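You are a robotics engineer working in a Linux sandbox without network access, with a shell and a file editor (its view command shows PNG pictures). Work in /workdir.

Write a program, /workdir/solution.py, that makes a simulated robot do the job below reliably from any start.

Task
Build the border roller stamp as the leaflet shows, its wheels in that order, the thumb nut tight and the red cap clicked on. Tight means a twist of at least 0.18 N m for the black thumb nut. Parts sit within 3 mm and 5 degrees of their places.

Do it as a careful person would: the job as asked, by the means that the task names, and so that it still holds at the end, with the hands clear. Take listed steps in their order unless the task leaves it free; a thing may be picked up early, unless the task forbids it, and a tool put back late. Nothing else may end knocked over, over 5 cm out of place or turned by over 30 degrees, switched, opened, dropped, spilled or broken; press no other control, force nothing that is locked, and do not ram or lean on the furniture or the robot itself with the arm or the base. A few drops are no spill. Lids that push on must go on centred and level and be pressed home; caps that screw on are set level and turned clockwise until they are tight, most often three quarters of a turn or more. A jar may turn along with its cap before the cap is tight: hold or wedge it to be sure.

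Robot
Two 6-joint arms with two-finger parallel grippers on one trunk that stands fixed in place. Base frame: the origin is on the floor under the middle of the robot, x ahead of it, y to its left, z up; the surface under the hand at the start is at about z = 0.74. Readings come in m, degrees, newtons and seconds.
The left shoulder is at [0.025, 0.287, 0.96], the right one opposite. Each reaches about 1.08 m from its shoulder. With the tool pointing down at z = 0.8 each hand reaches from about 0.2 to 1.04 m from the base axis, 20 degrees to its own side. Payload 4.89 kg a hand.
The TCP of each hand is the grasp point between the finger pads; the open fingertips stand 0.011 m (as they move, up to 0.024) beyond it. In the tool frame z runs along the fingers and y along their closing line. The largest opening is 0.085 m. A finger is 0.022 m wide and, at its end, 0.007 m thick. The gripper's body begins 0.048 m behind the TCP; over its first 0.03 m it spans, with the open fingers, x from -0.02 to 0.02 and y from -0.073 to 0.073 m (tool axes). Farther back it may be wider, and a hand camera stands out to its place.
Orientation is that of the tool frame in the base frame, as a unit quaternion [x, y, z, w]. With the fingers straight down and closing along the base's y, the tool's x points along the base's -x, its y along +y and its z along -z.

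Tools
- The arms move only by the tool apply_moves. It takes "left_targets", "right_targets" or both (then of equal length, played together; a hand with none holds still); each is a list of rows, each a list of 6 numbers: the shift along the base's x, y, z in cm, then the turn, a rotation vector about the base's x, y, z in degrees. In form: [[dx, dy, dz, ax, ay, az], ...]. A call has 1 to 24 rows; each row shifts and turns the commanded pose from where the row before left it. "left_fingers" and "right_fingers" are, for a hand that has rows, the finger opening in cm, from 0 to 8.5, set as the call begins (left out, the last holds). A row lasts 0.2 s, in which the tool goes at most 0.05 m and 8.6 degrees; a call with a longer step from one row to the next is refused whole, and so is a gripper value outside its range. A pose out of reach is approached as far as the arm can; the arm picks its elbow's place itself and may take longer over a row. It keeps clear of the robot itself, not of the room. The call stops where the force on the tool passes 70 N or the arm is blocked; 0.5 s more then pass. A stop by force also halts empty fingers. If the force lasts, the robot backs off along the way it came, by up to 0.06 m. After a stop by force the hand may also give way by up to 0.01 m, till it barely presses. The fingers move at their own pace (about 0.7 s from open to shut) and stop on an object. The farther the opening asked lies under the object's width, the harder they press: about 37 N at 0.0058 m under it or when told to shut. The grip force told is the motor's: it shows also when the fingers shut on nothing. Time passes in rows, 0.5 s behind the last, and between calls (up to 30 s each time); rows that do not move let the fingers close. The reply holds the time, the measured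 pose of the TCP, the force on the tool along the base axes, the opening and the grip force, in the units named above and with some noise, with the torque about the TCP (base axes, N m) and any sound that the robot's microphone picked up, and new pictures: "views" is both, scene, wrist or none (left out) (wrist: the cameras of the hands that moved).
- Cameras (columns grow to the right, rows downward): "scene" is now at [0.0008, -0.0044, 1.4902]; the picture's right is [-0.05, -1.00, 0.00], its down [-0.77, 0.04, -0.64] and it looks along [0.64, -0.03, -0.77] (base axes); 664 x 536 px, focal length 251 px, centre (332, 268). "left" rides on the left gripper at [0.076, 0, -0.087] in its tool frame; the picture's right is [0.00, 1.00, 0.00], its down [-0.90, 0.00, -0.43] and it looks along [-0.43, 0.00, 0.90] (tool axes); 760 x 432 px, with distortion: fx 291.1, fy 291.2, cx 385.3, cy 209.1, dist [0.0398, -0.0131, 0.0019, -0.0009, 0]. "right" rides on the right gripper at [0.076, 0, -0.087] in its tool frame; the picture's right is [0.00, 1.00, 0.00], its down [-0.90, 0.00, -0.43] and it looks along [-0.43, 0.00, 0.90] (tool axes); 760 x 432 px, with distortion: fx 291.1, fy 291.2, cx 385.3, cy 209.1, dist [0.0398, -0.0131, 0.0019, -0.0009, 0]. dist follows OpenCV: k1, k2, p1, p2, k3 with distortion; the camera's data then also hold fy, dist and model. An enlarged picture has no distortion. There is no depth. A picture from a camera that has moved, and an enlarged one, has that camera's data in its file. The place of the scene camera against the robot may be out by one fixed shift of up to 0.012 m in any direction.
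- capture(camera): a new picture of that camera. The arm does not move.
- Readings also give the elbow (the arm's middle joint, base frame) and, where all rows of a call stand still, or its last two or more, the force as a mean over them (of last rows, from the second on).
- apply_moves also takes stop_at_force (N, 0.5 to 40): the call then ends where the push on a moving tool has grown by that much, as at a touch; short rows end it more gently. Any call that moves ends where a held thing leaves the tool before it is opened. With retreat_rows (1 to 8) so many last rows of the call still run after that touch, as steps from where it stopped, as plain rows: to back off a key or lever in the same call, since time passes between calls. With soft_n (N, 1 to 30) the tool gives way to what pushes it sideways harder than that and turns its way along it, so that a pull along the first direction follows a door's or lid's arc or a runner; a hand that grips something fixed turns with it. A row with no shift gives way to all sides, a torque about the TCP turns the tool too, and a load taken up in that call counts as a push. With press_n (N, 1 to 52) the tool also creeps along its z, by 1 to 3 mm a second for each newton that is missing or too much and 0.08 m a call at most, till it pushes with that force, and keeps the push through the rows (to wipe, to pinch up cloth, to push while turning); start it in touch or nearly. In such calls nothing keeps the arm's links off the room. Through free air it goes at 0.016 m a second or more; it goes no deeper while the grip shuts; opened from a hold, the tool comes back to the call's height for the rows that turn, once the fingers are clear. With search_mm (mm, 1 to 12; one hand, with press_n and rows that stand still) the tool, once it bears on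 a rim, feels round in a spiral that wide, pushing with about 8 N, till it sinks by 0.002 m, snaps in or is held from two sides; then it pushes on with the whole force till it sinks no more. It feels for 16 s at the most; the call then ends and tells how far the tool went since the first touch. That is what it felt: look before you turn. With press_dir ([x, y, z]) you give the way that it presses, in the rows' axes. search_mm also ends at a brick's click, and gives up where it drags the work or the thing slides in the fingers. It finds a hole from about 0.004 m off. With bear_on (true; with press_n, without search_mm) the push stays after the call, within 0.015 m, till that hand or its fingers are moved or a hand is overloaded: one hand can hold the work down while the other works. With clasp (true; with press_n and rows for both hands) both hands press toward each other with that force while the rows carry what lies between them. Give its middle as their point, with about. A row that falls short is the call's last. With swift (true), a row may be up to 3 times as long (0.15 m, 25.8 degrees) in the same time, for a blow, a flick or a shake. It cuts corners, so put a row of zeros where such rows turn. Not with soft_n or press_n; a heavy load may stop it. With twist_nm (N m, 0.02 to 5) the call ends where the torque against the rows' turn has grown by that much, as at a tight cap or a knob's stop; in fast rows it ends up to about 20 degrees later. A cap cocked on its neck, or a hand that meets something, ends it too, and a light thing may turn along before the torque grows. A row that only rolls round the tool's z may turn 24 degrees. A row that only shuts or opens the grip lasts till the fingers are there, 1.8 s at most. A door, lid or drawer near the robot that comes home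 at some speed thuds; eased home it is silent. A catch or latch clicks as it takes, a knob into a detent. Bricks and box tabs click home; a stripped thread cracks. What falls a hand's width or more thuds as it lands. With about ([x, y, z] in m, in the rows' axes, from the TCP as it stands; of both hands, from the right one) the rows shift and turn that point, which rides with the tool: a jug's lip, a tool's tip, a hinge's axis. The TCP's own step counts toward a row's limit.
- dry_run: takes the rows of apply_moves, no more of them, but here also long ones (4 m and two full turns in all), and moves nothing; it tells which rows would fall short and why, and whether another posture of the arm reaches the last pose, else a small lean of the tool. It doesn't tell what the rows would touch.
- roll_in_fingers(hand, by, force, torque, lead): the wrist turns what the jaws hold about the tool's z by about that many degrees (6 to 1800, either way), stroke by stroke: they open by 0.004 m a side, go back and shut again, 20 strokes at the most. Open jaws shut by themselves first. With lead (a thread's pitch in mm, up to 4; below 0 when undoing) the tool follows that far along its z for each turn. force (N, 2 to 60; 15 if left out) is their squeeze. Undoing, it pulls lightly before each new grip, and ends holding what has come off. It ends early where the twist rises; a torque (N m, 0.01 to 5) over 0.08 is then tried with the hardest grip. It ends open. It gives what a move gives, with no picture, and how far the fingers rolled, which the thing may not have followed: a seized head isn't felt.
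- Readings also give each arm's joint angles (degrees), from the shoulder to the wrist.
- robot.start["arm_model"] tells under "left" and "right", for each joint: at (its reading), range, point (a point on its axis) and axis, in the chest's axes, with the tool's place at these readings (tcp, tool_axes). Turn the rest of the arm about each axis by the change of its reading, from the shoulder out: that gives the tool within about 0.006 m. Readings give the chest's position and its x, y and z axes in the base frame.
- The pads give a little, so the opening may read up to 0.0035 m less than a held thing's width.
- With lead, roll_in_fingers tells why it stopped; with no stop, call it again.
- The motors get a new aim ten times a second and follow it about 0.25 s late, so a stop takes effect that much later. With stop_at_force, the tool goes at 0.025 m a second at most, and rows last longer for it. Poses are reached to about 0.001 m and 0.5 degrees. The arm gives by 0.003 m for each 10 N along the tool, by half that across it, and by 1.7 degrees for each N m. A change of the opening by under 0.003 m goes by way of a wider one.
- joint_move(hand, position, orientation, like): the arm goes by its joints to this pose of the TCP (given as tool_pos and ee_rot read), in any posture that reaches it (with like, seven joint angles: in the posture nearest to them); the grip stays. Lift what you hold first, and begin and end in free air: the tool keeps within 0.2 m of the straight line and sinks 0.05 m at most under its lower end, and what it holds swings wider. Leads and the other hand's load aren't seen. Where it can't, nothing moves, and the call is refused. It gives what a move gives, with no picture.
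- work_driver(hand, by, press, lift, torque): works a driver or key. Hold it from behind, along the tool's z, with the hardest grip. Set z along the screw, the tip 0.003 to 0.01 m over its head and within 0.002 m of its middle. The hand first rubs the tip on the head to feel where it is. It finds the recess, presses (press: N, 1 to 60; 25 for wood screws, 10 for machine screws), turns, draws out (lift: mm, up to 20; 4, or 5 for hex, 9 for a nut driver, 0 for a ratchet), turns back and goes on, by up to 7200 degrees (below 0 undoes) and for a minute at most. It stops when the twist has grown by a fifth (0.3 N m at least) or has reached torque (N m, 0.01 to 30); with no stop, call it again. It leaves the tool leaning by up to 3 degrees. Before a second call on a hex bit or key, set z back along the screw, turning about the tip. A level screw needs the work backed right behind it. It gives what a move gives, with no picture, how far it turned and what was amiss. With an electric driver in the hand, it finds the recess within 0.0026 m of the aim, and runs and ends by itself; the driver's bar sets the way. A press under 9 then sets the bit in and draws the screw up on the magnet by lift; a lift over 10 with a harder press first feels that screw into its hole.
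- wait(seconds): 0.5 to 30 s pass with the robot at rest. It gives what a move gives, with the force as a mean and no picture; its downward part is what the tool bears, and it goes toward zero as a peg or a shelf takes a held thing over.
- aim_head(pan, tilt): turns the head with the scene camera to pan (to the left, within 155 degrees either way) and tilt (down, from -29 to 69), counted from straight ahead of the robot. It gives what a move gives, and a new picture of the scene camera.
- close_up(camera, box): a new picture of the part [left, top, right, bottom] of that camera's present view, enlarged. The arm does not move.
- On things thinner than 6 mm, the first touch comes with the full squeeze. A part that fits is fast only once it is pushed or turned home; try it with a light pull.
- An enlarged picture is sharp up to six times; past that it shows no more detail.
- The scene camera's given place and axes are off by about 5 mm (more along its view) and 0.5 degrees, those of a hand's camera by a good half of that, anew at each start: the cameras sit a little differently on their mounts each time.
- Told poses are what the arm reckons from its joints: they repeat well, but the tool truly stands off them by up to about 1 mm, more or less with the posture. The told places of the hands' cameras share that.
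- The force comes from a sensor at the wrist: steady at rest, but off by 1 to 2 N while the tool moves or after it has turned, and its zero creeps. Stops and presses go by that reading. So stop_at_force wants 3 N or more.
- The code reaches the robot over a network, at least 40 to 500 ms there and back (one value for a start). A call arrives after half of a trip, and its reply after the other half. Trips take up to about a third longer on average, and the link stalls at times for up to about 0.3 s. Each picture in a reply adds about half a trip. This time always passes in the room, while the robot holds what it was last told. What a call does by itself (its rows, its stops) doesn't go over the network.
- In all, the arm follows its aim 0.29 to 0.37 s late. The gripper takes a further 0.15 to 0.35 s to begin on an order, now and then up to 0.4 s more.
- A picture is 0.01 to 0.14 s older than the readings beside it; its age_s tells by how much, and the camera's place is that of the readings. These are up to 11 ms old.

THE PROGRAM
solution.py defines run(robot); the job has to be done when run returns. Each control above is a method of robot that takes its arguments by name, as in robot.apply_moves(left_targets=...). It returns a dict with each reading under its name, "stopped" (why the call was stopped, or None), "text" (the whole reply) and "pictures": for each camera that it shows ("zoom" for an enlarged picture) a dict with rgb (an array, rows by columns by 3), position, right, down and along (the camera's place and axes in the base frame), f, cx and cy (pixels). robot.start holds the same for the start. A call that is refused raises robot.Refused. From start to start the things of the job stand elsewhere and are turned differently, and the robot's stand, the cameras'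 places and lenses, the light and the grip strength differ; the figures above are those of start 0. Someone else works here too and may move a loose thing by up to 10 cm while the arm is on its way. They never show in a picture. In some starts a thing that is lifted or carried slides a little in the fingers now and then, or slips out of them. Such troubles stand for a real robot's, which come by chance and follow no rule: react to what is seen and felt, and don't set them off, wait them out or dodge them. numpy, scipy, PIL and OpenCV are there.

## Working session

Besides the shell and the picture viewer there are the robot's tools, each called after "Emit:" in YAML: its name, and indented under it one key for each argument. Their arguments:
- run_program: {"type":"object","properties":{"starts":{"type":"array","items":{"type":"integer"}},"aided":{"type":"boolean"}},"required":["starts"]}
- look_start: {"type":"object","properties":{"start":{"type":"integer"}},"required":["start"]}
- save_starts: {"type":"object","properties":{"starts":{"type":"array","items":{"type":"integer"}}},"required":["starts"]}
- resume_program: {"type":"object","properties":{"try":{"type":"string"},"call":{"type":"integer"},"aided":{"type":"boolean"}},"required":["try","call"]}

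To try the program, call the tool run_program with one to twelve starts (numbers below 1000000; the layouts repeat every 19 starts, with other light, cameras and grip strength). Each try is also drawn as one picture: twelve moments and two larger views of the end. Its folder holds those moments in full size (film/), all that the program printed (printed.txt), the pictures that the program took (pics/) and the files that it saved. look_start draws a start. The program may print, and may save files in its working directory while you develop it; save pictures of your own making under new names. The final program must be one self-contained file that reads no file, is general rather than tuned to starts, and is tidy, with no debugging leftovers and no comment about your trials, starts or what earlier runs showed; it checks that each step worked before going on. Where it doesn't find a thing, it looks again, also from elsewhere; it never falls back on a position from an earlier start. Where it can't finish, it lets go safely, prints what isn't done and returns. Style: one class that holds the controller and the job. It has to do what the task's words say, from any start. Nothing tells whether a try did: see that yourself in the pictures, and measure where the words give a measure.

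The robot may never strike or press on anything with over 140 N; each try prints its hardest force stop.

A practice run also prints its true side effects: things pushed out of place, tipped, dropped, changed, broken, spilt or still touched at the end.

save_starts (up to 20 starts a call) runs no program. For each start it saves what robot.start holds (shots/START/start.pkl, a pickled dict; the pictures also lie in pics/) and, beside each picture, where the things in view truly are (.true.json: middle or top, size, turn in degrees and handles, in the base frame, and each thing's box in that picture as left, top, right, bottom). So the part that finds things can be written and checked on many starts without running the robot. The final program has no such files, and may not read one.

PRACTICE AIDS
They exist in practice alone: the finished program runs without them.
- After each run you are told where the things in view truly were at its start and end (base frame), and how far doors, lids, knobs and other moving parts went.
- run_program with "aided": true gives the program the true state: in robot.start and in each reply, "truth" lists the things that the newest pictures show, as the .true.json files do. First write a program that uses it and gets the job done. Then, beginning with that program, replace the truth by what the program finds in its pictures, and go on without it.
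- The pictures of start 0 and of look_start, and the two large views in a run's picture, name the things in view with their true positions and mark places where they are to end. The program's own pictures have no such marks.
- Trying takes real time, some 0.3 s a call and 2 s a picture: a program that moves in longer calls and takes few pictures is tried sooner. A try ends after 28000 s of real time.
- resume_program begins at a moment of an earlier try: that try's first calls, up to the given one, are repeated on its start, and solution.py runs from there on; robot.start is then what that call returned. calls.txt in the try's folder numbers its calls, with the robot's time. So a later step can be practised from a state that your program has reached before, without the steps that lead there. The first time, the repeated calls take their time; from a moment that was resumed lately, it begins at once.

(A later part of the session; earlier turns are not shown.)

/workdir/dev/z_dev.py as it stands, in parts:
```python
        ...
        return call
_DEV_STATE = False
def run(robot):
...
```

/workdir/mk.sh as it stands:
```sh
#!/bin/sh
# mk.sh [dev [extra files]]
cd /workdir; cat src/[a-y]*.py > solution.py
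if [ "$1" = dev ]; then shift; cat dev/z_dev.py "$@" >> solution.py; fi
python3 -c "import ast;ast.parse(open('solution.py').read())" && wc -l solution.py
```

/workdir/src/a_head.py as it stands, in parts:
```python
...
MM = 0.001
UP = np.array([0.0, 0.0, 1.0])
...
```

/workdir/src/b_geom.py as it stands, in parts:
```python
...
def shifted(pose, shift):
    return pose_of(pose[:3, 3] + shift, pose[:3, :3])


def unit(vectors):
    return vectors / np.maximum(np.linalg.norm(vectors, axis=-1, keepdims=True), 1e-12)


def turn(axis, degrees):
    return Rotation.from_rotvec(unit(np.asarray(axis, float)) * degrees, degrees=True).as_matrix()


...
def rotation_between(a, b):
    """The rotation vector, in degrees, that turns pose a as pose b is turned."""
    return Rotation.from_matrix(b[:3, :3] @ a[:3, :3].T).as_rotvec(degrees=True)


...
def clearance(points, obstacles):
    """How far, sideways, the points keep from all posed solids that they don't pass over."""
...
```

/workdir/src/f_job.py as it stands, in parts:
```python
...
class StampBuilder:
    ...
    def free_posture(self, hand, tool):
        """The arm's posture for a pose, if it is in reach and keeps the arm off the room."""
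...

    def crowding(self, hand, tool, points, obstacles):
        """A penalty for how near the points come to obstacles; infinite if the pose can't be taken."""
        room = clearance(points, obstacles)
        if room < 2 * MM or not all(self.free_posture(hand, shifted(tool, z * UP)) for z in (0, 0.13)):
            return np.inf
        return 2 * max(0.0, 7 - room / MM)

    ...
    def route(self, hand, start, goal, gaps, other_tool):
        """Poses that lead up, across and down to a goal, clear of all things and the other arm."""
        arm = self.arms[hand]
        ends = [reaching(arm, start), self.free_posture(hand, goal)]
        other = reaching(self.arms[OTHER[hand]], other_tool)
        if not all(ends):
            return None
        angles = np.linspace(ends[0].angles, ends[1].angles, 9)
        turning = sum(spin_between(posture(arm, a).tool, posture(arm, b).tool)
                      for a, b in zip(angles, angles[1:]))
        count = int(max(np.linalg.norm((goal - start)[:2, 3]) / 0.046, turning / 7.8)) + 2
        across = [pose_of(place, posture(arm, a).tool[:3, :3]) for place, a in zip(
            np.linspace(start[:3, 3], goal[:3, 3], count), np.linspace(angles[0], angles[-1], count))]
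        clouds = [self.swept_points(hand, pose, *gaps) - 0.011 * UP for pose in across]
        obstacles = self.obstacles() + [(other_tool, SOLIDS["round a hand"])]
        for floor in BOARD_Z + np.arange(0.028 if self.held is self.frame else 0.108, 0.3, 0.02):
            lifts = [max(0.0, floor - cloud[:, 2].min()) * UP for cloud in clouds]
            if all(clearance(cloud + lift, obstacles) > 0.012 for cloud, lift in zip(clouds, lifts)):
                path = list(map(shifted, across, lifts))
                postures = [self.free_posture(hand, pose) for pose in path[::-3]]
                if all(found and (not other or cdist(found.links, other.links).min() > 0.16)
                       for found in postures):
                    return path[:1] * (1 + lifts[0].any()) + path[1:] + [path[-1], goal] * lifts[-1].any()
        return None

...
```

```bash
cd /workdir; sed -n '401,$p' src/f_job.py
```

```text
        for yaw, pitch in itertools.product(range(0, 360, 15 if thing.shape.is_round else 180),
                                            range(-135, 136, 15)):
            tool = pose @ grip_pose(thing.kind, yaw, pitch)
            lean, roll = 180 - tilt_of(tool), abs(90 - angle_between(tool[:3, 1], UP))
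            if lean > 55 or roll > 22:
                continue
            cost = 1.2 * abs(pitch) + 0.01 * lean ** 2 + 0.3 * roll + 0.02 * spin_between(self.tool(hand), tool)
            for aside, shy, play in itertools.product((0, -4, 4, -7, 7), (0, 1, 2, 3.5), (14, 8)):
                options.append((cost + abs(aside) + 2 * shy + shy ** 2 + (14 - play) / 6,
                                tool @ pose_of((aside * MM, 0, -shy * MM)), thing.width + play * MM))
        others, everything = self.obstacles(but=thing), self.obstacles()

        def penalty(tool, gap):
            if clearance(gripper_points(tool, thing.width), others) < MM:
                return np.inf
            return self.crowding(hand, tool, gripper_points(tool, gap), everything)

        return cheapest(options, penalty)

    def choose_hand(self, thing):
        """Changes to the hand that is nearer to a thing, unless only the other can take it."""
        def distance(hand):
            away = np.linalg.norm((middle_of(thing) - self.arms[hand].points[0])[:2])
            return away - 0.15 * (hand == self.hand)

        hands = sorted(HANDS, key=distance)
        self.change_to(next((hand for hand in hands if self.plan_grasp(hand, thing)), hands[0]))

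    def pick(self, thing):
        self.choose_hand(thing)
        hand, views = self.hand, [self.locate(thing)]
        for _ in range(3):
            plan = self.plan_grasp(hand, thing)
            if plan is None:
                raise RuntimeError(f"the fingers do not get at the {thing.name}")
            (tool, gap), before = plan, thing.pose
            self.travel(hand, shifted(tool, 0.04 * UP), gap)
            views = [self.look_at(thing), views[-1]]
            if not self.refresh(thing, views) or fit(thing.shape, thing.pose, views[:1], (3,) * 6)[1] < 0.45:
                raise RuntimeError(f"the {thing.name} has moved")
            shift = middle_of(thing) - carry(before, thing.shape.middle)
            if np.linalg.norm(shift) < 2 * MM and angle_between(before[:3, 2], thing.pose[:3, 2]) < 5:
                break
        tool = shifted(tool, shift)
        rows = rows_along([self.tool(hand), shifted(tool, 0.03 * UP), tool], 5 * MM)
        if self.command(hand, rows, stop_at_force=6):
            if self.tool(hand)[2, 3] > tool[2, 3] + 4 * MM:
                for other in self.lying(but=self.frame):
                    other.pose = None
                raise RuntimeError(f"something is in the way of the fingers at the {thing.name}")
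            self.command(hand, [(0, 0, 0.15 + 100 * (fingertip(thing.width) - fingertip(gap)), 0, 0, 0)])
        self.command(hand, STILL * 2, thing.width - 7 * MM)
        if not self.grips(thing):
            self.let_go(hand, gap)
            raise RuntimeError(f"the fingers missed the {thing.name}")
        self.held, in_hand, thing.pose = thing, inverse(self.tool(hand)) @ thing.pose, None
        self.grip = inverse(between_fingers(thing, in_hand))

    def measure_grip(self):
        """Sees how the held part really sits between the fingers."""
        hand, shape, expected = self.hand, self.held.shape, inverse(self.grip)
        view = self.picture(hand, carry(self.tool(hand) @ expected, shape.points), 0.008)
        view.pose = self.mounts[hand] @ self.corrections[hand]
        view.covers = [(np.eye(4), gripper(round(self.gap(hand) / MM)).solids)]
        pose, support = fit(shape, expected, [view], (0.1, 0.1, 0.3, 3, 1, 0.7))
        pivot = carry(expected, (0, 0, GRIPS[shape.kind][2]))
        for pitch, x, z in itertools.product((0, -12, 12), (0, -5, 5), (0, -4, 4)):
            guess = shifted(turned_about(expected, pivot, turn((0, 1, 0), pitch)), (x * MM, 0, z * MM))
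            slid, share = fit(shape, guess, [view], (2, 8, 0.5, 4, 1, 3))
            if share > support + 0.04:
                pose, support = slid, share
        if support < 0.45:
            raise RuntimeError(f"the {self.held.name} does not show between the fingers")
        self.grip = inverse(pose)

    def is_free_place(self, thing, pose, room):
        """Whether a thing would lie flat there, with that much room all round it."""
        points = carry(pose, thing.shape.points)
        outside = self.off_board(points)
        if outside.min() < 0.015 and outside.max() > -0.005:
            return False
        others = [(other.pose, other.shape.solids) for other in self.lying(but=thing)]
        others.append((self.board, SOLIDS["board"][1:]))
        return all(clearance(with_z(points[:, :2], z + 2 * MM), others) > room for z in (TABLE_Z, BOARD_Z))

    def set_down(self):
        """Puts the held thing on a free place nearby: upright, if the grip allows it, else on its side."""
        hand, thing, now = self.hand, self.held, self.tool(self.hand)
        here, gap = carry(now @ inverse(self.grip), thing.shape.middle), thing.width + 0.012
        low, high = self.table_area()
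        spots = level_grid(np.maximum(low + (0.1, 0.2), (0.42, -1.0)), high - 0.2, 0.025, 0.0).reshape(-1, 3)
        spots = [self.spot_under(spot) for spot in spots]
        options = []
        for yaw, tilt in itertools.product(range(0, 360, 15), (0, 90, -90)):
            rotation = turn(UP, yaw) @ turn((0, 1, 0), tilt)
            pose = resting_pose(thing.shape, rotation, np.zeros(3))
            if tilt_of(pose @ self.grip) > 125:
                cost = abs(tilt) + 0.1 * spin_between(now, pose @ self.grip)
                options += [(cost + 100 * np.linalg.norm((spot - here)[:2]), shifted(pose, spot))
                            for spot in spots]

        def release_pose(pose):
            tool, ground = pose @ self.grip, carry(pose, thing.shape.points)[:, 2].min()
            return shifted(tool, max(0.0, ground + 1.2 * MM - gripper_points(tool, thing.width)[:, 2].min()) * UP)

        def penalty(pose):
            if not self.is_free_place(thing, pose, 0.03 if thing is self.frame else 0.045):
                return np.inf
            tool = release_pose(pose)
            crowding = self.crowding(hand, tool, gripper_points(tool, gap), self.obstacles())
            return np.inf if crowding < np.inf and thing is self.frame and not self.suits_work(pose) else crowding

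        plan = cheapest(options, penalty)
        if plan is None:
            raise RuntimeError(f"there is no place for the {thing.name}")
        tool = release_pose(*plan)
        self.travel(hand, shifted(tool, 0.025 * UP))
        if self.lower(hand, tool[2, 3], 2.5 * MM) > 8 * MM:
            for other in self.lying(but=self.frame):
                other.pose = None
            raise RuntimeError(f"something lies where the {thing.name} was to go")
        self.let_go(hand, gap)
        thing.pose = plan[0]

    # ------------------------------------------------------------------ the frame's place

    def plan_hold(self, frame, turner):
        """The pose in which the other hand holds the handle while one turns the nut, or None."""
        holder = OTHER[turner]
        turning = frame @ pose_of(SEATS["nut"]) @ grip_pose("nut", 0, 0)
        gap = self.frame.width + 0.014
        lasting = self.obstacles()[:4] + [(thing.pose, thing.shape.solids) for thing in self.lying()
                                          if thing.kind == "cap"]
        for lean, side, x in itertools.product((30, 45, 20), (1, -1), (0.065, 0.045)):
            tool = frame @ pose_of((x, 0, 4 * MM)) @ grip_pose("frame", 90 - 90 * side, side * lean)
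            if (self.crowding(holder, tool, gripper_points(tool, gap, self.frame.width), lasting) < np.inf
                    and self.route(holder, self.parked(holder), tool, [gap], turning)):
                return tool
        return None

    def suits_work(self, frame):
        """Whether the frame would stand firmly in that pose, where both hands can work on it."""
        plate = SOLIDS["frame"][1]
        xy, normals = outline(plate, 5 * MM)
        outside = self.off_board(carry(frame, with_z(xy - 4 * MM * normals, 0.0))) > 0
        if tilt_of(frame) > 0.1 or frame[2, 3] > BOARD_Z + MM or outside.any() != outside.all():
            return False
        room = self.obstacles()[:4]
        for hand in HANDS:
            tools = [frame @ pose_of((0.02, 0, 0.09), turn(UP, yaw) @ FINGERS_DOWN) for yaw in (0, 180)]
            if not any(all(self.crowding(hand, pose, gripper_points(pose, 0.065), room) == 0
                           for pose in (tool @ pose_of((x, 0, 0)) for x in (-0.06, 0.025))) for tool in tools):
                return False
        return any(self.plan_hold(frame, hand) is not None for hand in HANDS)

    def prepare_frame(self):
        """Measures the frame, and moves it if it is tilted, overhangs or is hard to reach."""
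        for _ in range(3):
            self.choose_hand(self.frame)
            self.locate(self.frame)
            if self.suits_work(self.frame.pose):
                return
            self.pick(self.frame)
            self.set_down()
        raise RuntimeError("the frame finds no good place")

    # ------------------------------------------------------------------ fitting the parts

    def measure_frame(self, covers=()):
        """Measures the frame's axles from close by; gives the view of them."""
        frame = self.frame
        points = carry(frame.pose, frame.shape.points[frame.shape.points[:, 0] < NECK[0]])
        view = self.aimed_at(frame, self.picture(self.hand, points, 0.006), self.hand)
        view.covers += covers
        slack = (0.4, 0.4, 4, 5, 5, 2)
        pose, support = fit(frame.shape, frame.pose, [view], slack, 4 * MM)
        if support < 0.6 and self.refresh(frame, [view]):
            pose, support = fit(frame.shape, frame.pose, [view], slack)
        if support < 0.5 or tilt_of(pose) > 2:
            frame.pose = None
            raise RuntimeError("the frame has moved")
        frame.pose = levelled(pose, SEATS["bridge"])
        return view

    def plan_fit(self, part):
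        """The held part's pose on the frame at which the fingers can open: as low as the hand gets."""
        hand, obstacles, now = self.hand, self.obstacles(), self.tool(self.hand)
        lifts = [0, 1, 2, 3] + list(range(4, round(88 - part.seat[2] / MM), 4))
        options = []
        for yaw, lift in itertools.product(range(0, 360, 15 if part.shape.is_round else 180), lifts):
            place = pose_of(part.seat + lift * MM * UP, turn(UP, yaw))
            tool = self.frame.pose @ place @ self.grip
            options.append((lift + 0.1 * abs((yaw + 90) % 180 - 90) + 0.02 * spin_between(now, tool), place, tool))

        def penalty(_, tool):
            return self.crowding(hand, tool, gripper_points(tool, part.width, part.width + 0.01), obstacles)

        plan = cheapest(options, penalty)
        if plan is None or (part.kind in ("nut", "cap") and tilt_of(self.grip) < 172):
            raise RuntimeError(f"the {part.name} must be gripped anew")
        return plan[0]

    def lookout(self, tool):
        """A pose above and behind a pose at the frame, from which the camera sees the axles."""
        lift = self.frame.pose[2, 3] + 0.124 - self.swept_points(self.hand, tool, self.gap(self.hand))[:, 2].min()
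        return shifted(tool, lift * UP - 0.032 * unit(tool[:3, 0] * (1, 1, 0)))

    def slide_on(self, part):
        """Lines the held part up over its axle and lowers it, feeling for the way where it catches."""
        hand, place = self.hand, self.plan_fit(part)
        self.travel(hand, self.lookout(self.frame.pose @ place @ self.grip))
        expected = self.grip
        self.measure_grip()
        if spin_between(expected, self.grip) > 3 or np.linalg.norm((expected - self.grip)[:3, 3]) > 3 * MM:
            place = self.plan_fit(part)
            self.travel(hand, self.lookout(self.frame.pose @ place @ self.grip))
        self.measure_frame()
        goal = self.frame.pose @ place @ self.grip
        tip = SOLIDS["frame"][5 if part.seat[0] > 0.03 else 4][6] - place[2, 3]
        over = shifted(goal, (self.tool(hand)[2, 3] - goal[2, 3]) * UP)
        self.move(hand, [over, over, shifted(goal, (tip + 4 * MM) * UP)], tolerance=0.7 * MM, stride=0.02)
        enough = {"nut": 8.5 * MM, "cap": 3 * MM}.get(part.kind, 2.2 * MM)
        end = goal[2, 3] + (3 * MM if part.kind == "nut" else 0)
        for _ in range(3):
            for z, stride in ((goal[2, 3] + tip - 0.024, 1.5 * MM), (end, 5 * MM)):
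                if self.tool(hand)[2, 3] > max(z, end) + MM and self.lower(hand, max(z, end), stride, 4) > MM:
                    break
            if self.tool(hand)[2, 3] < goal[2, 3] + enough:
                return
            self.command(hand, STILL * 3, press_n=6, search_mm=3, press_dir=[0, 0, -1])
        raise RuntimeError(f"the {part.name} does not go on")

    def height_over_seat(self, part):
        """How far above its seat a part that was let go sits, or None if it is not on its axle."""
        hand, start = self.hand, self.tool(self.hand)
        self.rise(hand)
        above = self.frame.pose @ pose_of(part.seat)
        tools = [self.lookout(above @ pose_of(rotation=turn(UP, yaw) @ FINGERS_DOWN)) for yaw in range(0, 360, 90)]
        height = None
        for tool in sorted(tools, key=lambda tool: spin_between(start, tool))[:3]:
            path = self.way_to(hand, tool)
            if path is None:
                continue
            self.move(hand, path)
            view = self.measure_frame([(self.frame.pose @ pose_of(part.seat), part.shape.solids)])
            view.covers[-1] = (self.frame.pose, self.frame.shape.solids)
            best = 0.5
            for z in np.arange(0, 0.11 - part.seat[2], 4 * MM):
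                guess = self.frame.pose @ pose_of(part.seat + z * UP)
                pose, support = fit(part.shape, guess, [view], (2, 2, 1, 0.3, 0.3, 3), 1.5 * MM)
                support *= min(1.0, colour_share(part, pose, view) / 0.5)
                if support > best:
                    best, height = support + 0.05, z + (pose - guess)[2, 3]
            if height is not None and height < 2.5 * MM:
                break
        return height

    def press_down(self, part, height, force):
        """Pushes a part along its axle with the fingertips."""
        hand, gap = self.hand, 0.002 if part.kind == "cap" else 0.014
        top = part.seat + (height + part.shape.size[2] + fingertip(gap)) * UP
        tools = [self.frame.pose @ pose_of(top, turn(UP, yaw) @ FINGERS_DOWN) for yaw in (0, 180)]
        tool = min(tools, key=lambda tool: spin_between(self.tool(hand), tool))
        self.travel(hand, shifted(tool, max(0.135 - top[2], 6 * MM) * UP), gap, tolerance=MM)
        self.lower(hand, max(tool[2, 3] - height, self.frame.pose[2, 3] + 0.064), 2 * MM, 8)
        self.press(force)

    def press(self, force):
        """Bears down with a force for a moment, and eases off again."""
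        self.command(self.hand, STILL * 8, press_n=force)
        self.command(self.hand, STILL * 6, press_n=1)

    # ------------------------------------------------------------------ the nut

    def twist(self):
        """The mean torque about the vertical on the working hand."""
        replies = [self.robot.wait(seconds=0.5) for _ in range(4)]
        return np.mean([reply[f"{self.hand}_ft_torque"][2] for reply in replies])

    def stroke(self, nut, place, angle, pace, torque):
        """Turns the open hand back, grips the nut and turns it clockwise; tells if the twist stopped it."""
        hand, gap = self.hand, nut.width + 0.01
        ahead, _ = self.readings[f"{hand} joints allow a turn about the tool's z of"]
        back = max(0.0, angle + 10 - ahead)
        count = int(back / 23) + 1
        self.command(hand, [(0, 0, 0, 0, 0, back / count)] * count, gap)
        level = swing(self.tool(hand)[:3, 2], -UP) @ self.tool(hand)[:3, :3]
        self.move(hand, [pose_of(place, level)], tolerance=MM)
        self.command(hand, STILL * 2, 0.0)
        if not self.grips(nut):
            raise RuntimeError("the nut is not between the fingers")
        row = (0, 0, -100 * THREAD_PITCH * pace / 360, 0, 0, -pace)
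        return self.command(hand, [(0, 0, -0.12, 0, 0, 0)] + [row] * int(angle / pace), twist_nm=torque)

    def run_nut_down(self, nut):
        """Screws the nut down in long strokes, then tightens it slowly and checks the twist."""
        hand, gap = self.hand, nut.width + 0.01
        place = carry(self.frame.pose, nut.seat + (5.5 * MM + fingertip(nut.width)) * UP)
        for _ in range(12):
            snug = self.stroke(nut, place, 320, 20, 0.7 * TIGHT_NM)
            self.let_go(hand, gap)
            if snug:
                self.stroke(nut, place, 66, 3, 1.7 * TIGHT_NM)
                loaded = self.twist()
                self.let_go(hand, gap)
                if loaded - self.twist() > 1.3 * TIGHT_NM:
                    self.tight = True
                    return
        raise RuntimeError("the nut does not get tight")

    def tighten(self, nut):
        """Turns the nut with one hand while the other holds the handle."""
        plans = [(hand, self.plan_hold(self.frame.pose, hand)) for hand in (self.hand, OTHER[self.hand])]
        turner, hold = next((plan for plan in plans if plan[1] is not None), plans[0])
        if hold is None:
            raise RuntimeError("the handle cannot be held")
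        holder, gap = OTHER[turner], self.frame.width + 0.014
        self.change_to(turner)
        if self.height_over_seat(nut) is None:
            nut.on_frame = False
            raise RuntimeError("the nut has come off its stud")
        stud = carry(self.frame.pose, nut.seat + (5.5 * MM + fingertip(nut.width)) * UP)
        self.move(turner, [pose_of(stud + 0.026 * UP, self.tool(turner)[:3, :3])], nut.width + 0.012, MM)
        if self.lower(turner, stud[2]) > 3 * MM:
            raise RuntimeError("the fingers do not get round the nut")
        try:
            self.travel(holder, shifted(hold, 0.03 * UP), gap, tolerance=1.5 * MM)
            self.lower(holder, hold[2, 3])
            self.command(turner, STILL * 2, 0.0)
            self.command(holder, STILL * 2, 0.0)
            if not self.grips(self.frame, holder):
                raise RuntimeError("the fingers missed the handle")
            self.let_go(turner, nut.width + 0.01)
            self.run_nut_down(nut)
        finally:
            self.let_go(turner, nut.width + 0.012)
            self.let_go(holder, gap)
            self.park(holder)

    # ------------------------------------------------------------------ the steps

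    def install(self, part):
        """Puts one part in its place on the frame, and checks that it sits there."""
        if not part.on_frame:
            self.snapped = False
            self.pick(part)
            self.slide_on(part)
            if part.kind == "cap":
                self.press(18)
            self.let_go(self.hand, part.width + 0.01)
            part.on_frame = True
        if part.kind == "nut" and not self.tight:
            self.tighten(part)
        height = self.height_over_seat(part)
        if height is None:
            part.on_frame = False
            raise RuntimeError(f"the {part.name} is not on its axle")
        if height > 2.5 * MM or (part.kind == "cap" and not self.snapped):
            self.press_down(part, height, 28 if part.kind == "cap" else 8)
            raise RuntimeError(f"the {part.name} is not home")
        self.mounted.append(self.loose.pop(0))
        self.frame.shape = shape_of("frame", self.mounted)

    def recover(self, thing):
        """Gets back to empty hands, with a thing and everything tall known to be in sight."""
        self.rise(self.hand)
        frame_lost = self.frame.pose is None and self.held is not self.frame
        needed = [other for other in [self.frame] + self.loose if not other.on_frame
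                  and (other is thing or other.shape.size[2] > 0.03)]
        if self.held:
            if any(other.pose is None and other is not self.held for other in needed):
                self.survey()
            self.set_down()
        for other in needed:
            if other.pose is None:
                self.seek(other)
        if thing is not self.frame and (frame_lost or not self.suits_work(self.frame.pose)):
            self.prepare_frame()

    def keep_trying(self, step, thing):
        for tries_left in range(7, -1, -1):
            try:
                if tries_left < 7 or thing.pose is None:
                    self.recover(thing)
                return step()
            except (RuntimeError, self.robot.Refused) as trouble:
                if not tries_left:
                    raise
                print(f"Trying again: {trouble}.")

    def build(self):
        for hand in HANDS:
            self.park(hand)
        self.read_leaflet()
        self.survey()
        for hand in HANDS:
            self.calibrate(hand)
        self.align_head()
        self.keep_trying(self.prepare_frame, self.frame)
        for part in list(self.loose):
            self.keep_trying(functools.partial(self.install, part), part)

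    def withdraw(self):
        """Sets down what is still held, and takes both hands away from the table."""
        steps = [lambda: self.rise(self.hand), lambda: self.held and self.set_down()]
        for step in steps + [functools.partial(self.park, hand) for hand in (OTHER[self.hand], self.hand)]:
            try:
                step()
            except (RuntimeError, self.robot.Refused) as trouble:
                print(f"While withdrawing: {trouble}.")

    def run(self):
        try:
            self.build()
            print("The stamp is built: the thumb nut is tight and the cap has clicked on.")
        except (RuntimeError, self.robot.Refused) as trouble:
            missing = ", ".join(part.name for part in self.loose) or "everything"
            print(f"Stopped, as {trouble}. Not fitted: {missing}.")
        self.withdraw()


def run(robot):
    StampBuilder(robot).run()
```

```bash
cd /workdir; python3 - <<'E'
p='src/f_job.py'; s=open(p).read()
s=s.replace("""                    return path[:1] * (1 + lifts[0].any()) + path[1:] + [path[-1], goal] * lifts[-1].any()
""","""                    rising = path[:1] if lifts[0].any() else []
                    return rising + path + ([path[-1], goal] if lifts[-1].any() else [])
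""")
open(p,'w').write(s)
E
cd dev; export OMP_NUM_THREADS=1; (timeout 500 python3 t_plan.py 0 1 2 3 > /tmp/a.txt 2>&1 &) ; timeout 500 python3 t_plan.py 4 5 6 7; sleep 3; cat /tmp/a.txt
```

```text
0 [ 0.44 -0.21  0.74] yaw -38 False [False, False] 0.2 [True, True]
    fra:0/0 whe:0/0 spa:0/0 whe:0/30 (29s) spa:0/0 whe:0/0 spa:0/0 whe:0/45 (46s) spa:0/0 whe:0/0 rol:0/0 bri:45/0 (4s) nut:0/0 cap:0/0
1 [0.75 0.11 0.75] yaw -89 True [True, False] 0.9 [True, True]
    fra:0/0 whe:0/0 spa:30/0 (29s) whe:0/30 (24s) spa:0/0 whe:0/0 spa:0/0 whe:0/45 (43s) spa:0/0 whe:0/0 rol:0/30 (29s) bri:30/0 (2s) nut:-/0 (41s) cap:-/0 (27s)
2 [0.72 0.14 0.75] yaw -175 True [True, True] 0.6 [True, True]
    fra:0/0 whe:0/0 spa:0/0 whe:0/0 spa:0/0 whe:0/45 (45s) spa:0/0 whe:0/0 spa:30/15 (32s) whe:0/15 (13s) rol:0/0 bri:-/0 (5s) nut:30/0 (33s) cap:0/0
3 [0.61 0.15 0.75] yaw -81 True [True, False] 2.2 [True, True]
    fra:0/0 whe:0/0 spa:0/0 whe:0/0 spa:0/0 whe:0/45 (39s) spa:0/0 whe:0/0 (2s) spa:0/0 whe:0/0 rol:0/15 (10s) bri:0/0 nut:0/0 cap:0/0
```

```bash
cd /workdir; python3 - <<'E'
p='src/b_geom.py'; s=open(p).read()
s=s.replace("""    return Rotation.from_rotvec(unit(np.asarray(axis, float)) * degrees, degrees=True).as_matrix()
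""","""    return cv2.Rodrigues(unit(np.asarray(axis, float)) * np.radians(degrees))[0]
""")
open(p,'w').write(s)
p='src/f_job.py'; s=open(p).read()
s=s.replace("""            if lean > 55 or roll > 22:
                continue
""","""            if lean > 55 or roll > 22 or not self.can_lower_to(hand, tool):
                continue
""")
s=s.replace("""    def crowding(self, hand, tool, points, obstacles):
        \"\"\"A penalty for how near the points come to obstacles; infinite if the pose can't be taken.\"\"\"
        room = clearance(points, obstacles)
        if room < 2 * MM or not all(self.free_posture(hand, shifted(tool, z * UP)) for z in (0, 0.13)):
""","""    def can_lower_to(self, hand, tool):
        return all(self.free_posture(hand, shifted(tool, z * UP)) for z in (0, 0.13))

    def crowding(self, hand, tool, points, obstacles):
        \"\"\"A penalty for how near the points come to obstacles; infinite if the pose can't be taken.\"\"\"
        room = clearance(points, obstacles)
        if room < 2 * MM or not self.can_lower_to(hand, tool):
""")
open(p,'w').write(s)
E
cd dev; export OMP_NUM_THREADS=1; timeout 200 python3 -u -m cProfile -s tottime t_plan.py 4 | head -30
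```

```text
4 [ 0.64 -0.    0.75] yaw -90 True [True, False] 0.8 [True, True]
    fra:0/0 whe:0/0 (2s) spa:0/0 whe:0/0 spa:0/0 (2s) whe:0/0 (2s) spa:0/0 (3s) whe:0/0 spa:15/0 (3s) whe:0/15 (3s) rol:0/45 (2s) bri:30/0 nut:45/0 (3s) cap:0/0 (2s)
         29242491 function calls (29226250 primitive calls) in 31.062 seconds

   Ordered by: internal time

   ncalls  tottime  percall  cumtime  percall filename:lineno(function)
   847946    2.332    0.000    2.332    0.000 {method 'reduce' of 'numpy.ufunc' objects}
   350344    1.908    0.000    1.908    0.000 {Rodrigues}
    57653    1.574    0.000    5.550    0.000 b_geom.py:53(rotation_between)
   354948    1.561    0.000    1.603    0.000 b_geom.py:15(carry)
    54672    1.529    0.000   11.068    0.000 e_arm.py:16(posture)
   488137    1.408    0.000    2.659    0.000 _linalg.py:2623(norm)
   328045    1.213    0.000    2.236    0.000 b_geom.py:44(turned_about)
    77561    0.969    0.000    3.255    0.000 numeric.py:1556(cross)
   623396    0.946    0.000    1.286    0.000 _twodim_base_impl.py:176(eye)
    57661    0.920    0.000    1.843    0.000 numeric.py:2373(isclose)
   102520    0.903    0.000    1.250    0.000 _index_tricks_impl.py:344(__getitem__)
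     7575    0.839    0.000   22.265    0.003 e_arm.py:28(reaching)
    47677    0.830    0.000    1.339    0.000 _linalg.py:2442(lstsq)
   350368    0.827    0.000    2.499    0.000 b_geom.py:24(unit)
     7736    0.817    0.000    4.245    0.001 b_geom.py:133(clearance)
   350344    0.805    0.000    5.278    0.000 b_geom.py:28(turn)
   465366    0.800    0.000    1.255    0.000 numeric.py:1420(normalize_axis_tuple)
    50179    0.734    0.000    2.409    0.000 b_geom.py:75(outline_distance)
    54842    0.652    0.000    1.096    0.000 function_base.py:26(linspace)
    54558    0.640    0.000    1.068    0.000 _linalg.py:1689(svd)
   511045    0.606    0.000    1.614    0.000 b_geom.py:5(pose_of)
   232683    0.570    0.000    2.070    0.000 numeric.py:1482(moveaxis)
       28    0.366    0.013   29.084    1.039 f_job.py:398(plan_grasp)
```

```bash
cd /workdir; python3 - <<'E'
p='src/b_geom.py'; s=open(p).read()
s=s.replace("""    return Rotation.from_matrix(b[:3, :3] @ a[:3, :3].T).as_rotvec(degrees=True)
""","""    return np.degrees(cv2.Rodrigues(b[:3, :3] @ a[:3, :3].T)[0].ravel())
""")
open(p,'w').write(s)
E
cd dev; export OMP_NUM_THREADS=1; (timeout 300 python3 -u t_plan.py 5 > /tmp/a.txt 2>&1 &) ; timeout 300 python3 -u t_plan.py 6 7; cat /tmp/a.txt; cd ..; sed -i 's/_DEV_STATE = False/_DEV_STATE = True/' dev/z_dev.py; ./mk.sh dev; ls runs | tail -5
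```

```text
6 [ 0.61 -0.1   0.75] yaw 46 False [False, True] 1.0 [True, True]
    fra:0/0 whe:0/30 (2s) spa:0/0 whe:15/15 (2s) spa:30/0 whe:0/15 spa:-/0 whe:0/- spa:0/0 whe:0/0 rol:0/15 bri:45/0 nut:-/0 cap:30/15 (3s)
7 [ 0.54 -0.03  0.75] yaw -61 True [True, False] 0.2 [True, True]
    fra:0/0 whe:0/0 spa:15/0 whe:0/0 spa:0/0 whe:0/0 spa:0/0 whe:0/15 spa:30/0 (2s) whe:0/0 rol:0/0 bri:30/0 nut:0/0 cap:0/0
5 [ 0.7  -0.11  0.75] yaw 106 True [False, True] 6.3 [True, True]
    fra:0/0 whe:0/0 spa:0/0 whe:15/0 (2s) spa:45/0 (2s) whe:0/45 (2s) spa:15/0 whe:0/0 spa:0/0 whe:0/0 rol:0/15 bri:-/0 nut:15/0 cap:15/0
1654 solution.py
007_start4
007_start5
007_start6
007_start7
008_start4
```

Emit:
run_program:
  starts: [0,1,2,3,4,5,6,7]
  aided: true

```text
start 0: the program ran to its end; ended at 757 s after 288 calls; force stops 0; side effects: none; picture: runs/009_start0/film.png
truly, at the start (base frame, m): roller stamp frame middle [0.505, -0.258, 0.8], turned -38.0 degrees; green stamp wheel middle [0.622, 0.195, 0.754], turned -32.0 degrees; white spacer ring middle [0.758, -0.083, 0.753], turned -173.0 degrees; pink stamp wheel middle [0.784, 0.26, 0.754], turned 173.0 degrees; white spacer ring middle [0.742, -0.044, 0.753], turned 22.0 degrees; yellow stamp wheel middle [0.667, -0.099, 0.754], turned -160.0 degrees; white spacer ring middle [0.681, -0.206, 0.753], turned -4.0 degrees; purple stamp wheel middle [0.864, 0.249, 0.751], turned -106.0 degrees; white spacer ring middle [0.748, -0.157, 0.753], turned -162.0 degrees; orange stamp wheel middle [0.563, -0.114, 0.754], turned -58.0 degrees; black ink roller middle [0.585, 0.106, 0.79], turned 169.0 degrees; steel bridge plate middle [0.774, -0.282, 0.759], turned -89.0 degrees; black thumb nut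 middle [0.671, -0.014, 0.756], turned 101.0 degrees; red axle cap middle [0.604, -0.021, 0.754], turned -150.0 degrees; roller project board middle [0.699, -0.069, 0.748], turned -89.0 degrees
truly, at the end (base frame, m): roller stamp frame middle [0.507, -0.267, 0.793], turned -75.0 degrees; green stamp wheel middle [0.487, -0.188, 0.75], turned 72.0 degrees; white spacer ring middle [0.486, -0.188, 0.812], turned -162.0 degrees; pink stamp wheel middle [0.486, -0.188, 0.768], turned 96.0 degrees; yellow stamp wheel middle [0.486, -0.188, 0.786], turned -148.0 degrees; purple stamp wheel middle [0.486, -0.188, 0.803], turned -9.0 degrees; orange stamp wheel middle [0.486, -0.188, 0.821], turned 47.0 degrees; black ink roller middle [0.57, -0.281, 0.79], turned 170.0 degrees; steel bridge plate middle [0.774, -0.282, 0.759], turned -89.0 degrees; black thumb nut middle [0.671, -0.014, 0.756], turned 101.0 degrees; red axle cap middle [0.604, -0.021, 0.754], turned -150.0 degrees
Trying again: the roller does not go on.
Trying again: the fingers do not get at the frame.
Trying again: the fingers do not get at the frame.
Trying again: the fingers do not get at the frame.
Trying again: the fingers do not get at the frame.
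Trying again: the fingers do not get at the frame.
Trying again: the fingers do not get at the frame.
Stopped, as the fingers do not get at the frame. Not fitted: roller, bridge, nut, red cap.

start 1: the program ran to its end; ended at 677 s after 332 calls; force stops 0; side effects: none; picture: runs/009_start1/film.png
truly, at the start (base frame, m): roller stamp frame middle [0.755, 0.028, 0.802], turned -89.0 degrees; green stamp wheel middle [0.414, 0.078, 0.745], turned -28.0 degrees; white spacer ring middle [0.708, -0.316, 0.753], turned 58.0 degrees; pink stamp wheel middle [0.707, 0.307, 0.754], turned -8.0 degrees; white spacer ring middle [0.664, -0.024, 0.753], turned -168.0 degrees; yellow stamp wheel middle [0.61, 0.065, 0.754], turned -165.0 degrees; white spacer ring middle [0.538, -0.02, 0.744], turned -146.0 degrees; purple stamp wheel middle [0.709, 0.408, 0.745], turned -60.0 degrees; white spacer ring middle [0.454, -0.219, 0.744], turned -147.0 degrees; orange stamp wheel middle [0.755, -0.128, 0.754], turned 46.0 degrees; black ink roller middle [0.775, 0.261, 0.79], turned 32.0 degrees; steel bridge plate middle [0.78, -0.23, 0.759], turned -90.0 degrees; black thumb nut middle [0.883, -0.286, 0.753], turned -94.0 degrees; red axle cap middle [0.686, -0.363, 0.745], turned -162.0 degrees; roller project board middle [0.71, -0.015, 0.748], turned -90.0 degrees
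truly, at the end (base frame, m): roller stamp frame middle [0.757, 0.024, 0.802], turned -88.0 degrees; green stamp wheel middle [0.755, 0.106, 0.759], turned -117.0 degrees; pink stamp wheel middle [0.755, 0.105, 0.777], turned 81.0 degrees; yellow stamp wheel middle [0.755, 0.105, 0.794], turned -166.0 degrees; purple stamp wheel middle [0.755, 0.105, 0.812], turned -60.0 degrees; orange stamp wheel middle [0.755, 0.106, 0.83], turned 46.0 degrees; black ink roller middle [0.756, 0.065, 0.795], turned -58.0 degrees; steel bridge plate middle [0.755, 0.085, 0.84], turned -89.0 degrees; black thumb nut middle [0.799, -0.324, 0.762], turned -60.0 degrees; red axle cap middle [0.686, -0.363, 0.745], turned -162.0 degrees
Trying again: the nut must be gripped anew.
Trying again: the nut must be gripped anew.
Trying again: the nut must be gripped anew.
Trying again: the nut must be gripped anew.
Trying again: the nut must be gripped anew.
Trying again: the nut must be gripped anew.
Trying again: the nut must be gripped anew.
Stopped, as the nut must be gripped anew. Not fitted: nut, red cap.

start 2: the program ran to its end; ended at 598 s after 267 calls; force stops 0; side effects: none; picture: runs/009_start2/film.png
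truly, at the start (base frame, m): roller stamp frame middle [0.635, 0.137, 0.802], turned -175.0 degrees; green stamp wheel middle [0.53, 0.003, 0.745], turned -155.0 degrees; white spacer ring middle [0.522, -0.12, 0.744], turned -66.0 degrees; pink stamp wheel middle [0.626, -0.142, 0.754], turned -65.0 degrees; white spacer ring middle [0.733, -0.116, 0.753], turned 34.0 degrees; yellow stamp wheel middle [0.779, 0.331, 0.745], turned -20.0 degrees; white spacer ring middle [0.657, -0.071, 0.753], turned 6.0 degrees; purple stamp wheel middle [0.716, 0.058, 0.754], turned -101.0 degrees; white spacer ring middle [0.902, -0.078, 0.753], turned -156.0 degrees; orange stamp wheel middle [0.738, 0.232, 0.754], turned -180.0 degrees; black ink roller middle [0.775, -0.045, 0.79], turned -157.0 degrees; steel bridge plate middle [0.83, -0.28, 0.759], turned -90.0 degrees; black thumb nut middle [0.773, -0.27, 0.756], turned -142.0 degrees; red axle cap middle [0.753, -0.006, 0.754], turned -173.0 degrees; roller project board middle [0.76, -0.065, 0.748], turned -90.0 degrees
truly, at the end (base frame, m): roller stamp frame middle [0.642, 0.137, 0.802], turned -173.0 degrees; green stamp wheel middle [0.723, 0.147, 0.759], turned -151.0 degrees; white spacer ring middle [0.527, -0.125, 0.744], turned -108.0 degrees; pink stamp wheel middle [0.722, 0.147, 0.777], turned -62.0 degrees; yellow stamp wheel middle [0.723, 0.147, 0.795], turned -19.0 degrees; white spacer ring middle [0.723, 0.147, 0.804], turned 7.0 degrees; purple stamp wheel middle [0.723, 0.147, 0.813], turned -131.0 degrees; orange stamp wheel middle [0.738, 0.232, 0.754], turned 180.0 degrees; black ink roller middle [0.775, -0.045, 0.79], turned -157.0 degrees; steel bridge plate middle [0.83, -0.28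, 0.759], turned -90.0 degrees; black thumb nut middle [0.773, -0.27, 0.756], turned -142.0 degrees; red axle cap middle [0.753, -0.006, 0.754], turned -173.0 degrees
Trying again: the right arm has no clear way.
Trying again: the right arm has no clear way.
Trying again: the right arm has no clear way.
Trying again: the right arm has no clear way.
Trying again: the right arm has no clear way.
Trying again: the right arm has no clear way.
Trying again: the right arm has no clear way.
Stopped, as the right arm has no clear way. Not fitted: spacer, orange wheel, roller, bridge, nut, red cap.

start 3: the program ran to its end; ended at 3080 s after 2085 calls; force stops 0; side effects: none; picture: runs/009_start3/film.png
truly, at the start (base frame, m): roller stamp frame middle [0.624, 0.073, 0.802], turned -81.0 degrees; green stamp wheel middle [0.447, 0.244, 0.753], turned -15.0 degrees; white spacer ring middle [0.57, -0.086, 0.753], turned -136.0 degrees; pink stamp wheel middle [0.52, -0.007, 0.754], turned -61.0 degrees; white spacer ring middle [0.446, -0.051, 0.75], turned -97.0 degrees; yellow stamp wheel middle [0.583, 0.463, 0.745], turned 160.0 degrees; white spacer ring middle [0.468, 0.114, 0.753], turned 172.0 degrees; purple stamp wheel middle [0.548, 0.338, 0.754], turned -130.0 degrees; white spacer ring middle [0.456, -0.092, 0.753], turned -110.0 degrees; orange stamp wheel middle [0.52, 0.221, 0.754], turned 8.0 degrees; black ink roller middle [0.745, 0.163, 0.79], turned 125.0 degrees; steel bridge plate middle [0.68, -0.13, 0.759], turned -90.0 degrees; black thumb nut middle [0.615, -0.199, 0.756], turned 161.0 degrees; red axle cap middle [0.522, -0.229, 0.754], turned 61.0 degrees; roller project board middle [0.61, 0.085, 0.748],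 turned -90.0 degrees; roller stamp leaflet middle [0.884, 0.034, 0.873], turned -91.0 degrees
truly, at the end (base frame, m): roller stamp frame middle [0.622, 0.055, 0.802], turned -93.0 degrees; green stamp wheel middle [0.627, 0.137, 0.759], turned -105.0 degrees; pink stamp wheel middle [0.627, 0.137, 0.777], turned -86.0 degrees; yellow stamp wheel middle [0.627, 0.137, 0.794], turned 152.0 degrees; purple stamp wheel middle [0.627, 0.137, 0.812], turned -139.0 degrees; orange stamp wheel middle [0.627, 0.137, 0.83], turned 5.0 degrees; black ink roller middle [0.625, 0.097, 0.795], turned 23.0 degrees; steel bridge plate middle [0.626, 0.117, 0.84], turned -93.0 degrees; black thumb nut middle [0.627, 0.137, 0.849], turned 43.0 degrees; red axle cap middle [0.521, -0.23, 0.754], turned 61.0 degrees
Trying again: the spacer has moved.
Trying again: the spacer is not where it was seen.
Trying again: the spacer slipped out of the fingers.
Trying again: the fingers do not get at the roller.
Trying again: the fingers do not get at the roller.
Trying again: the roller is not where it was seen.
Trying again: the nut does not get tight.
Trying again: the nut does not get tight.
Trying again: the nut does not get tight.
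Trying again: the nut does not get tight.
Trying again: the nut does not get tight.
Trying again: the nut does not get tight.
Trying again: the nut does not get tight.
Stopped, as the nut does not get tight. Not fitted: nut, red cap.

start 4: the program ran to its end; ended at 2781 s after 2020 calls; force stops 0; side effects: none; picture: runs/009_start4/film.png
truly, at the start (base frame, m): roller stamp frame middle [0.64, -0.086, 0.802], turned -90.0 degrees; green stamp wheel middle [0.709, -0.049, 0.754], turned -69.0 degrees; white spacer ring middle [0.529, -0.106, 0.753], turned 156.0 degrees; pink stamp wheel middle [0.531, 0.139, 0.754], turned -66.0 degrees; white spacer ring middle [0.744, -0.112, 0.753], turned 93.0 degrees; yellow stamp wheel middle [0.679, 0.12, 0.754], turned -165.0 degrees; white spacer ring middle [0.636, 0.047, 0.753], turned -20.0 degrees; purple stamp wheel middle [0.536, -0.013, 0.754], turned -54.0 degrees; white spacer ring middle [0.771, -0.207, 0.753], turned 20.0 degrees; orange stamp wheel middle [0.608, 0.335, 0.745], turned 162.0 degrees; black ink roller middle [0.815, 0.317, 0.781], turned 102.0 degrees; steel bridge plate middle [0.73, -0.28, 0.759], turned -90.0 degrees; black thumb nut middle [0.785, -0.325, 0.756], turned -86.0 degrees; red axle cap middle [0.365, -0.261, 0.745], turned 43.0 degrees; roller project board middle [0.66, -0.065, 0.748], turned -90.0 degrees
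truly, at the end (base frame, m): roller stamp frame middle [0.65, -0.106, 0.802], turned -103.0 degrees; green stamp wheel middle [0.668, -0.027, 0.759], turned -111.0 degrees; pink stamp wheel middle [0.668, -0.027, 0.777], turned 9.0 degrees; yellow stamp wheel middle [0.668, -0.027, 0.794], turned -180.0 degrees; purple stamp wheel middle [0.668, -0.027, 0.812], turned -70.0 degrees; orange stamp wheel middle [0.668, -0.027, 0.83], turned 56.0 degrees; black ink roller middle [0.659, -0.065, 0.795], turned 88.0 degrees; steel bridge plate middle [0.664, -0.046, 0.84], turned -103.0 degrees; black thumb nut middle [0.668, -0.027, 0.849], turned -131.0 degrees; red axle cap middle [0.365, -0.261, 0.745], turned 43.0 degrees
Trying again: the nut does not get tight.
Trying again: the nut does not get tight.
Trying again: the nut does not get tight.
Trying again: the nut does not get tight.
Trying again: the nut does not get tight.
Trying again: the nut does not get tight.
Trying again: the nut does not get tight.
Stopped, as the nut does not get tight. Not fitted: nut, red cap.

start 5: the program ran to its end; ended at 3259 s after 2108 calls; force stops 0; side effects: none; picture: runs/009_start5/film.png
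truly, at the start (base frame, m): roller stamp frame middle [0.678, -0.032, 0.802], turned 106.0 degrees; green stamp wheel middle [0.536, 0.029, 0.745], turned 41.0 degrees; white spacer ring middle [0.596, -0.098, 0.751], turned 109.0 degrees; pink stamp wheel middle [0.847, -0.03, 0.754], turned 6.0 degrees; white spacer ring middle [0.905, -0.184, 0.753], turned 8.0 degrees; yellow stamp wheel middle [0.902, 0.194, 0.754], turned -77.0 degrees; white spacer ring middle [0.619, -0.359, 0.753], turned 23.0 degrees; purple stamp wheel middle [0.708, 0.165, 0.754], turned 95.0 degrees; white spacer ring middle [0.699, -0.202, 0.753], turned -84.0 degrees; orange stamp wheel middle [0.503, 0.148, 0.745], turned -131.0 degrees; black ink roller middle [0.734, 0.229, 0.79], turned -19.0 degrees; steel bridge plate middle [0.83, -0.28, 0.759], turned -90.0 degrees; black thumb nut middle [0.816, -0.126, 0.756], turned -17.0 degrees; red axle cap middle [0.839, -0.079, 0.754], turned -95.0 degrees; roller project board middle [0.76, -0.065, 0.748], turned -90.0 degrees
truly, at the end (base frame, m): roller stamp frame middle [0.693, -0.041, 0.802], turned 105.0 degrees; green stamp wheel middle [0.714, -0.119, 0.759], turned -33.0 degrees; pink stamp wheel middle [0.714, -0.119, 0.777], turned 3.0 degrees; yellow stamp wheel middle [0.714, -0.12, 0.794], turned -152.0 degrees; purple stamp wheel middle [0.714, -0.119, 0.812], turned -174.0 degrees; orange stamp wheel middle [0.714, -0.12, 0.83], turned 155.0 degrees; black ink roller middle [0.704, -0.081, 0.795], turned -19.0 degrees; steel bridge plate middle [0.709, -0.1, 0.84], turned -75.0 degrees; black thumb nut middle [0.714, -0.119, 0.849], turned -43.0 degrees; red axle cap middle [0.839, -0.079, 0.754], turned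 -96.0 degrees
Trying again: the bridge is not where it was seen.
Trying again: the nut does not get tight.
Trying again: the nut does not get tight.
Trying again: the nut does not get tight.
Trying again: the nut does not get tight.
Trying again: the nut does not get tight.
Trying again: the nut does not get tight.
Trying again: the nut does not get tight.
Stopped, as the nut does not get tight. Not fitted: nut, red cap.

start 6: the program ran to its end; ended at 4069 s after 2078 calls; force stops 0; side effects: none; picture: runs/009_start6/film.png
truly, at the start (base frame, m): roller stamp frame middle [0.664, -0.037, 0.802], turned 46.0 degrees; green stamp wheel middle [0.747, 0.291, 0.754], turned -117.0 degrees; white spacer ring middle [0.527, -0.167, 0.744], turned 108.0 degrees; pink stamp wheel middle [0.895, 0.0, 0.754], turned 72.0 degrees; white spacer ring middle [0.769, -0.306, 0.753], turned -103.0 degrees; yellow stamp wheel middle [0.769, 0.212, 0.754], turned -76.0 degrees; white spacer ring middle [0.91, -0.243, 0.753], turned 41.0 degrees; purple stamp wheel middle [0.937, 0.269, 0.75], turned -92.0 degrees; white spacer ring middle [0.625, -0.167, 0.753], turned -120.0 degrees; orange stamp wheel middle [0.596, 0.142, 0.753], turned -90.0 degrees; black ink roller middle [0.822, 0.105, 0.79], turned 18.0 degrees; steel bridge plate middle [0.83, -0.23, 0.759], turned -90.0 degrees; black thumb nut middle [0.845, -0.311, 0.756], turned 112.0 degrees; red axle cap middle [0.893, -0.072, 0.754], turned -13.0 degrees; roller project board middle [0.76, -0.015, 0.748], turned -90.0 degrees
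truly, at the end (base frame, m): roller stamp frame middle [0.682, -0.026, 0.802], turned 61.0 degrees; green stamp wheel middle [0.643, -0.097, 0.759], turned -55.0 degrees; pink stamp wheel middle [0.643, -0.097, 0.777], turned 88.0 degrees; yellow stamp wheel middle [0.643, -0.097, 0.794], turned -14.0 degrees; purple stamp wheel middle [0.643, -0.097, 0.812], turned -18.0 degrees; orange stamp wheel middle [0.643, -0.097, 0.83], turned -33.0 degrees; black ink roller middle [0.662, -0.063, 0.795], turned 18.0 degrees; steel bridge plate middle [0.653, -0.08, 0.84], turned -120.0 degrees; black thumb nut middle [0.643, -0.097, 0.849], turned 86.0 degrees; red axle cap middle [0.893, -0.071, 0.754], turned -13.0 degrees
Trying again: the roller does not go on.
Trying again: the nut does not get tight.
Trying again: the nut does not get tight.
Trying again: the nut does not get tight.
Trying again: the nut does not get tight.
Trying again: the nut does not get tight.
Trying again: the nut does not get tight.
Trying again: the nut does not get tight.
Stopped, as the nut does not get tight. Not fitted: nut, red cap.

start 7: the program ran to its end; ended at 676 s after 296 calls; force stops 0; side effects: none; picture: runs/009_start7/film.png
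truly, at the start (base frame, m): roller stamp frame middle [0.584, -0.101, 0.802], turned -61.0 degrees; green stamp wheel middle [0.488, 0.126, 0.751], turned -5.0 degrees; white spacer ring middle [0.496, -0.387, 0.75], turned 69.0 degrees; pink stamp wheel middle [0.552, 0.29, 0.751], turned 61.0 degrees; white spacer ring middle [0.72, -0.149, 0.753], turned 31.0 degrees; yellow stamp wheel middle [0.665, 0.049, 0.754], turned 165.0 degrees; white spacer ring middle [0.432, -0.17, 0.744], turned -7.0 degrees; purple stamp wheel middle [0.79, 0.184, 0.754], turned 167.0 degrees; white spacer ring middle [0.637, -0.383, 0.753], turned -177.0 degrees; orange stamp wheel middle [0.749, -0.031, 0.754], turned 84.0 degrees; black ink roller middle [0.669, 0.208, 0.79], turned -137.0 degrees; steel bridge plate middle [0.73, -0.28, 0.759], turned -90.0 degrees; black thumb nut middle [0.567, 0.049, 0.756], turned -66.0 degrees; red axle cap middle [0.741, 0.077, 0.754], turned -52.0 degrees; roller project board middle [0.66, -0.065, 0.748], turned -90.0 degrees
truly, at the end (base frame, m): roller stamp frame middle [0.59, -0.112, 0.802], turned -60.0 degrees; green stamp wheel middle [0.549, -0.042, 0.759], turned -49.0 degrees; pink stamp wheel middle [0.549, -0.041, 0.777], turned 39.0 degrees; yellow stamp wheel middle [0.549, -0.042, 0.794], turned 170.0 degrees; purple stamp wheel middle [0.549, -0.042, 0.812], turned 110.0 degrees; orange stamp wheel middle [0.549, -0.041, 0.83], turned 88.0 degrees; black ink roller middle [0.569, -0.076, 0.795], turned 158.0 degrees; steel bridge plate middle [0.639, -0.14, 0.751], turned -59.0 degrees; black thumb nut middle [0.567, 0.049, 0.756], turned -66.0 degrees; red axle cap middle [0.741, 0.077, 0.754], turned -51.0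 degrees
Trying again: the pink wheel slipped out of the fingers.
Trying again: the fingers missed the spacer.
Trying again: the bridge slipped out of the fingers.
Trying again: the fingers do not get at the bridge.
Trying again: the fingers do not get at the bridge.
Trying again: the fingers do not get at the bridge.
Trying again: the fingers do not get at the bridge.
Trying again: the fingers do not get at the bridge.
Trying again: the fingers do not get at the bridge.
Stopped, as the fingers do not get at the bridge. Not fitted: bridge, nut, red cap.
```

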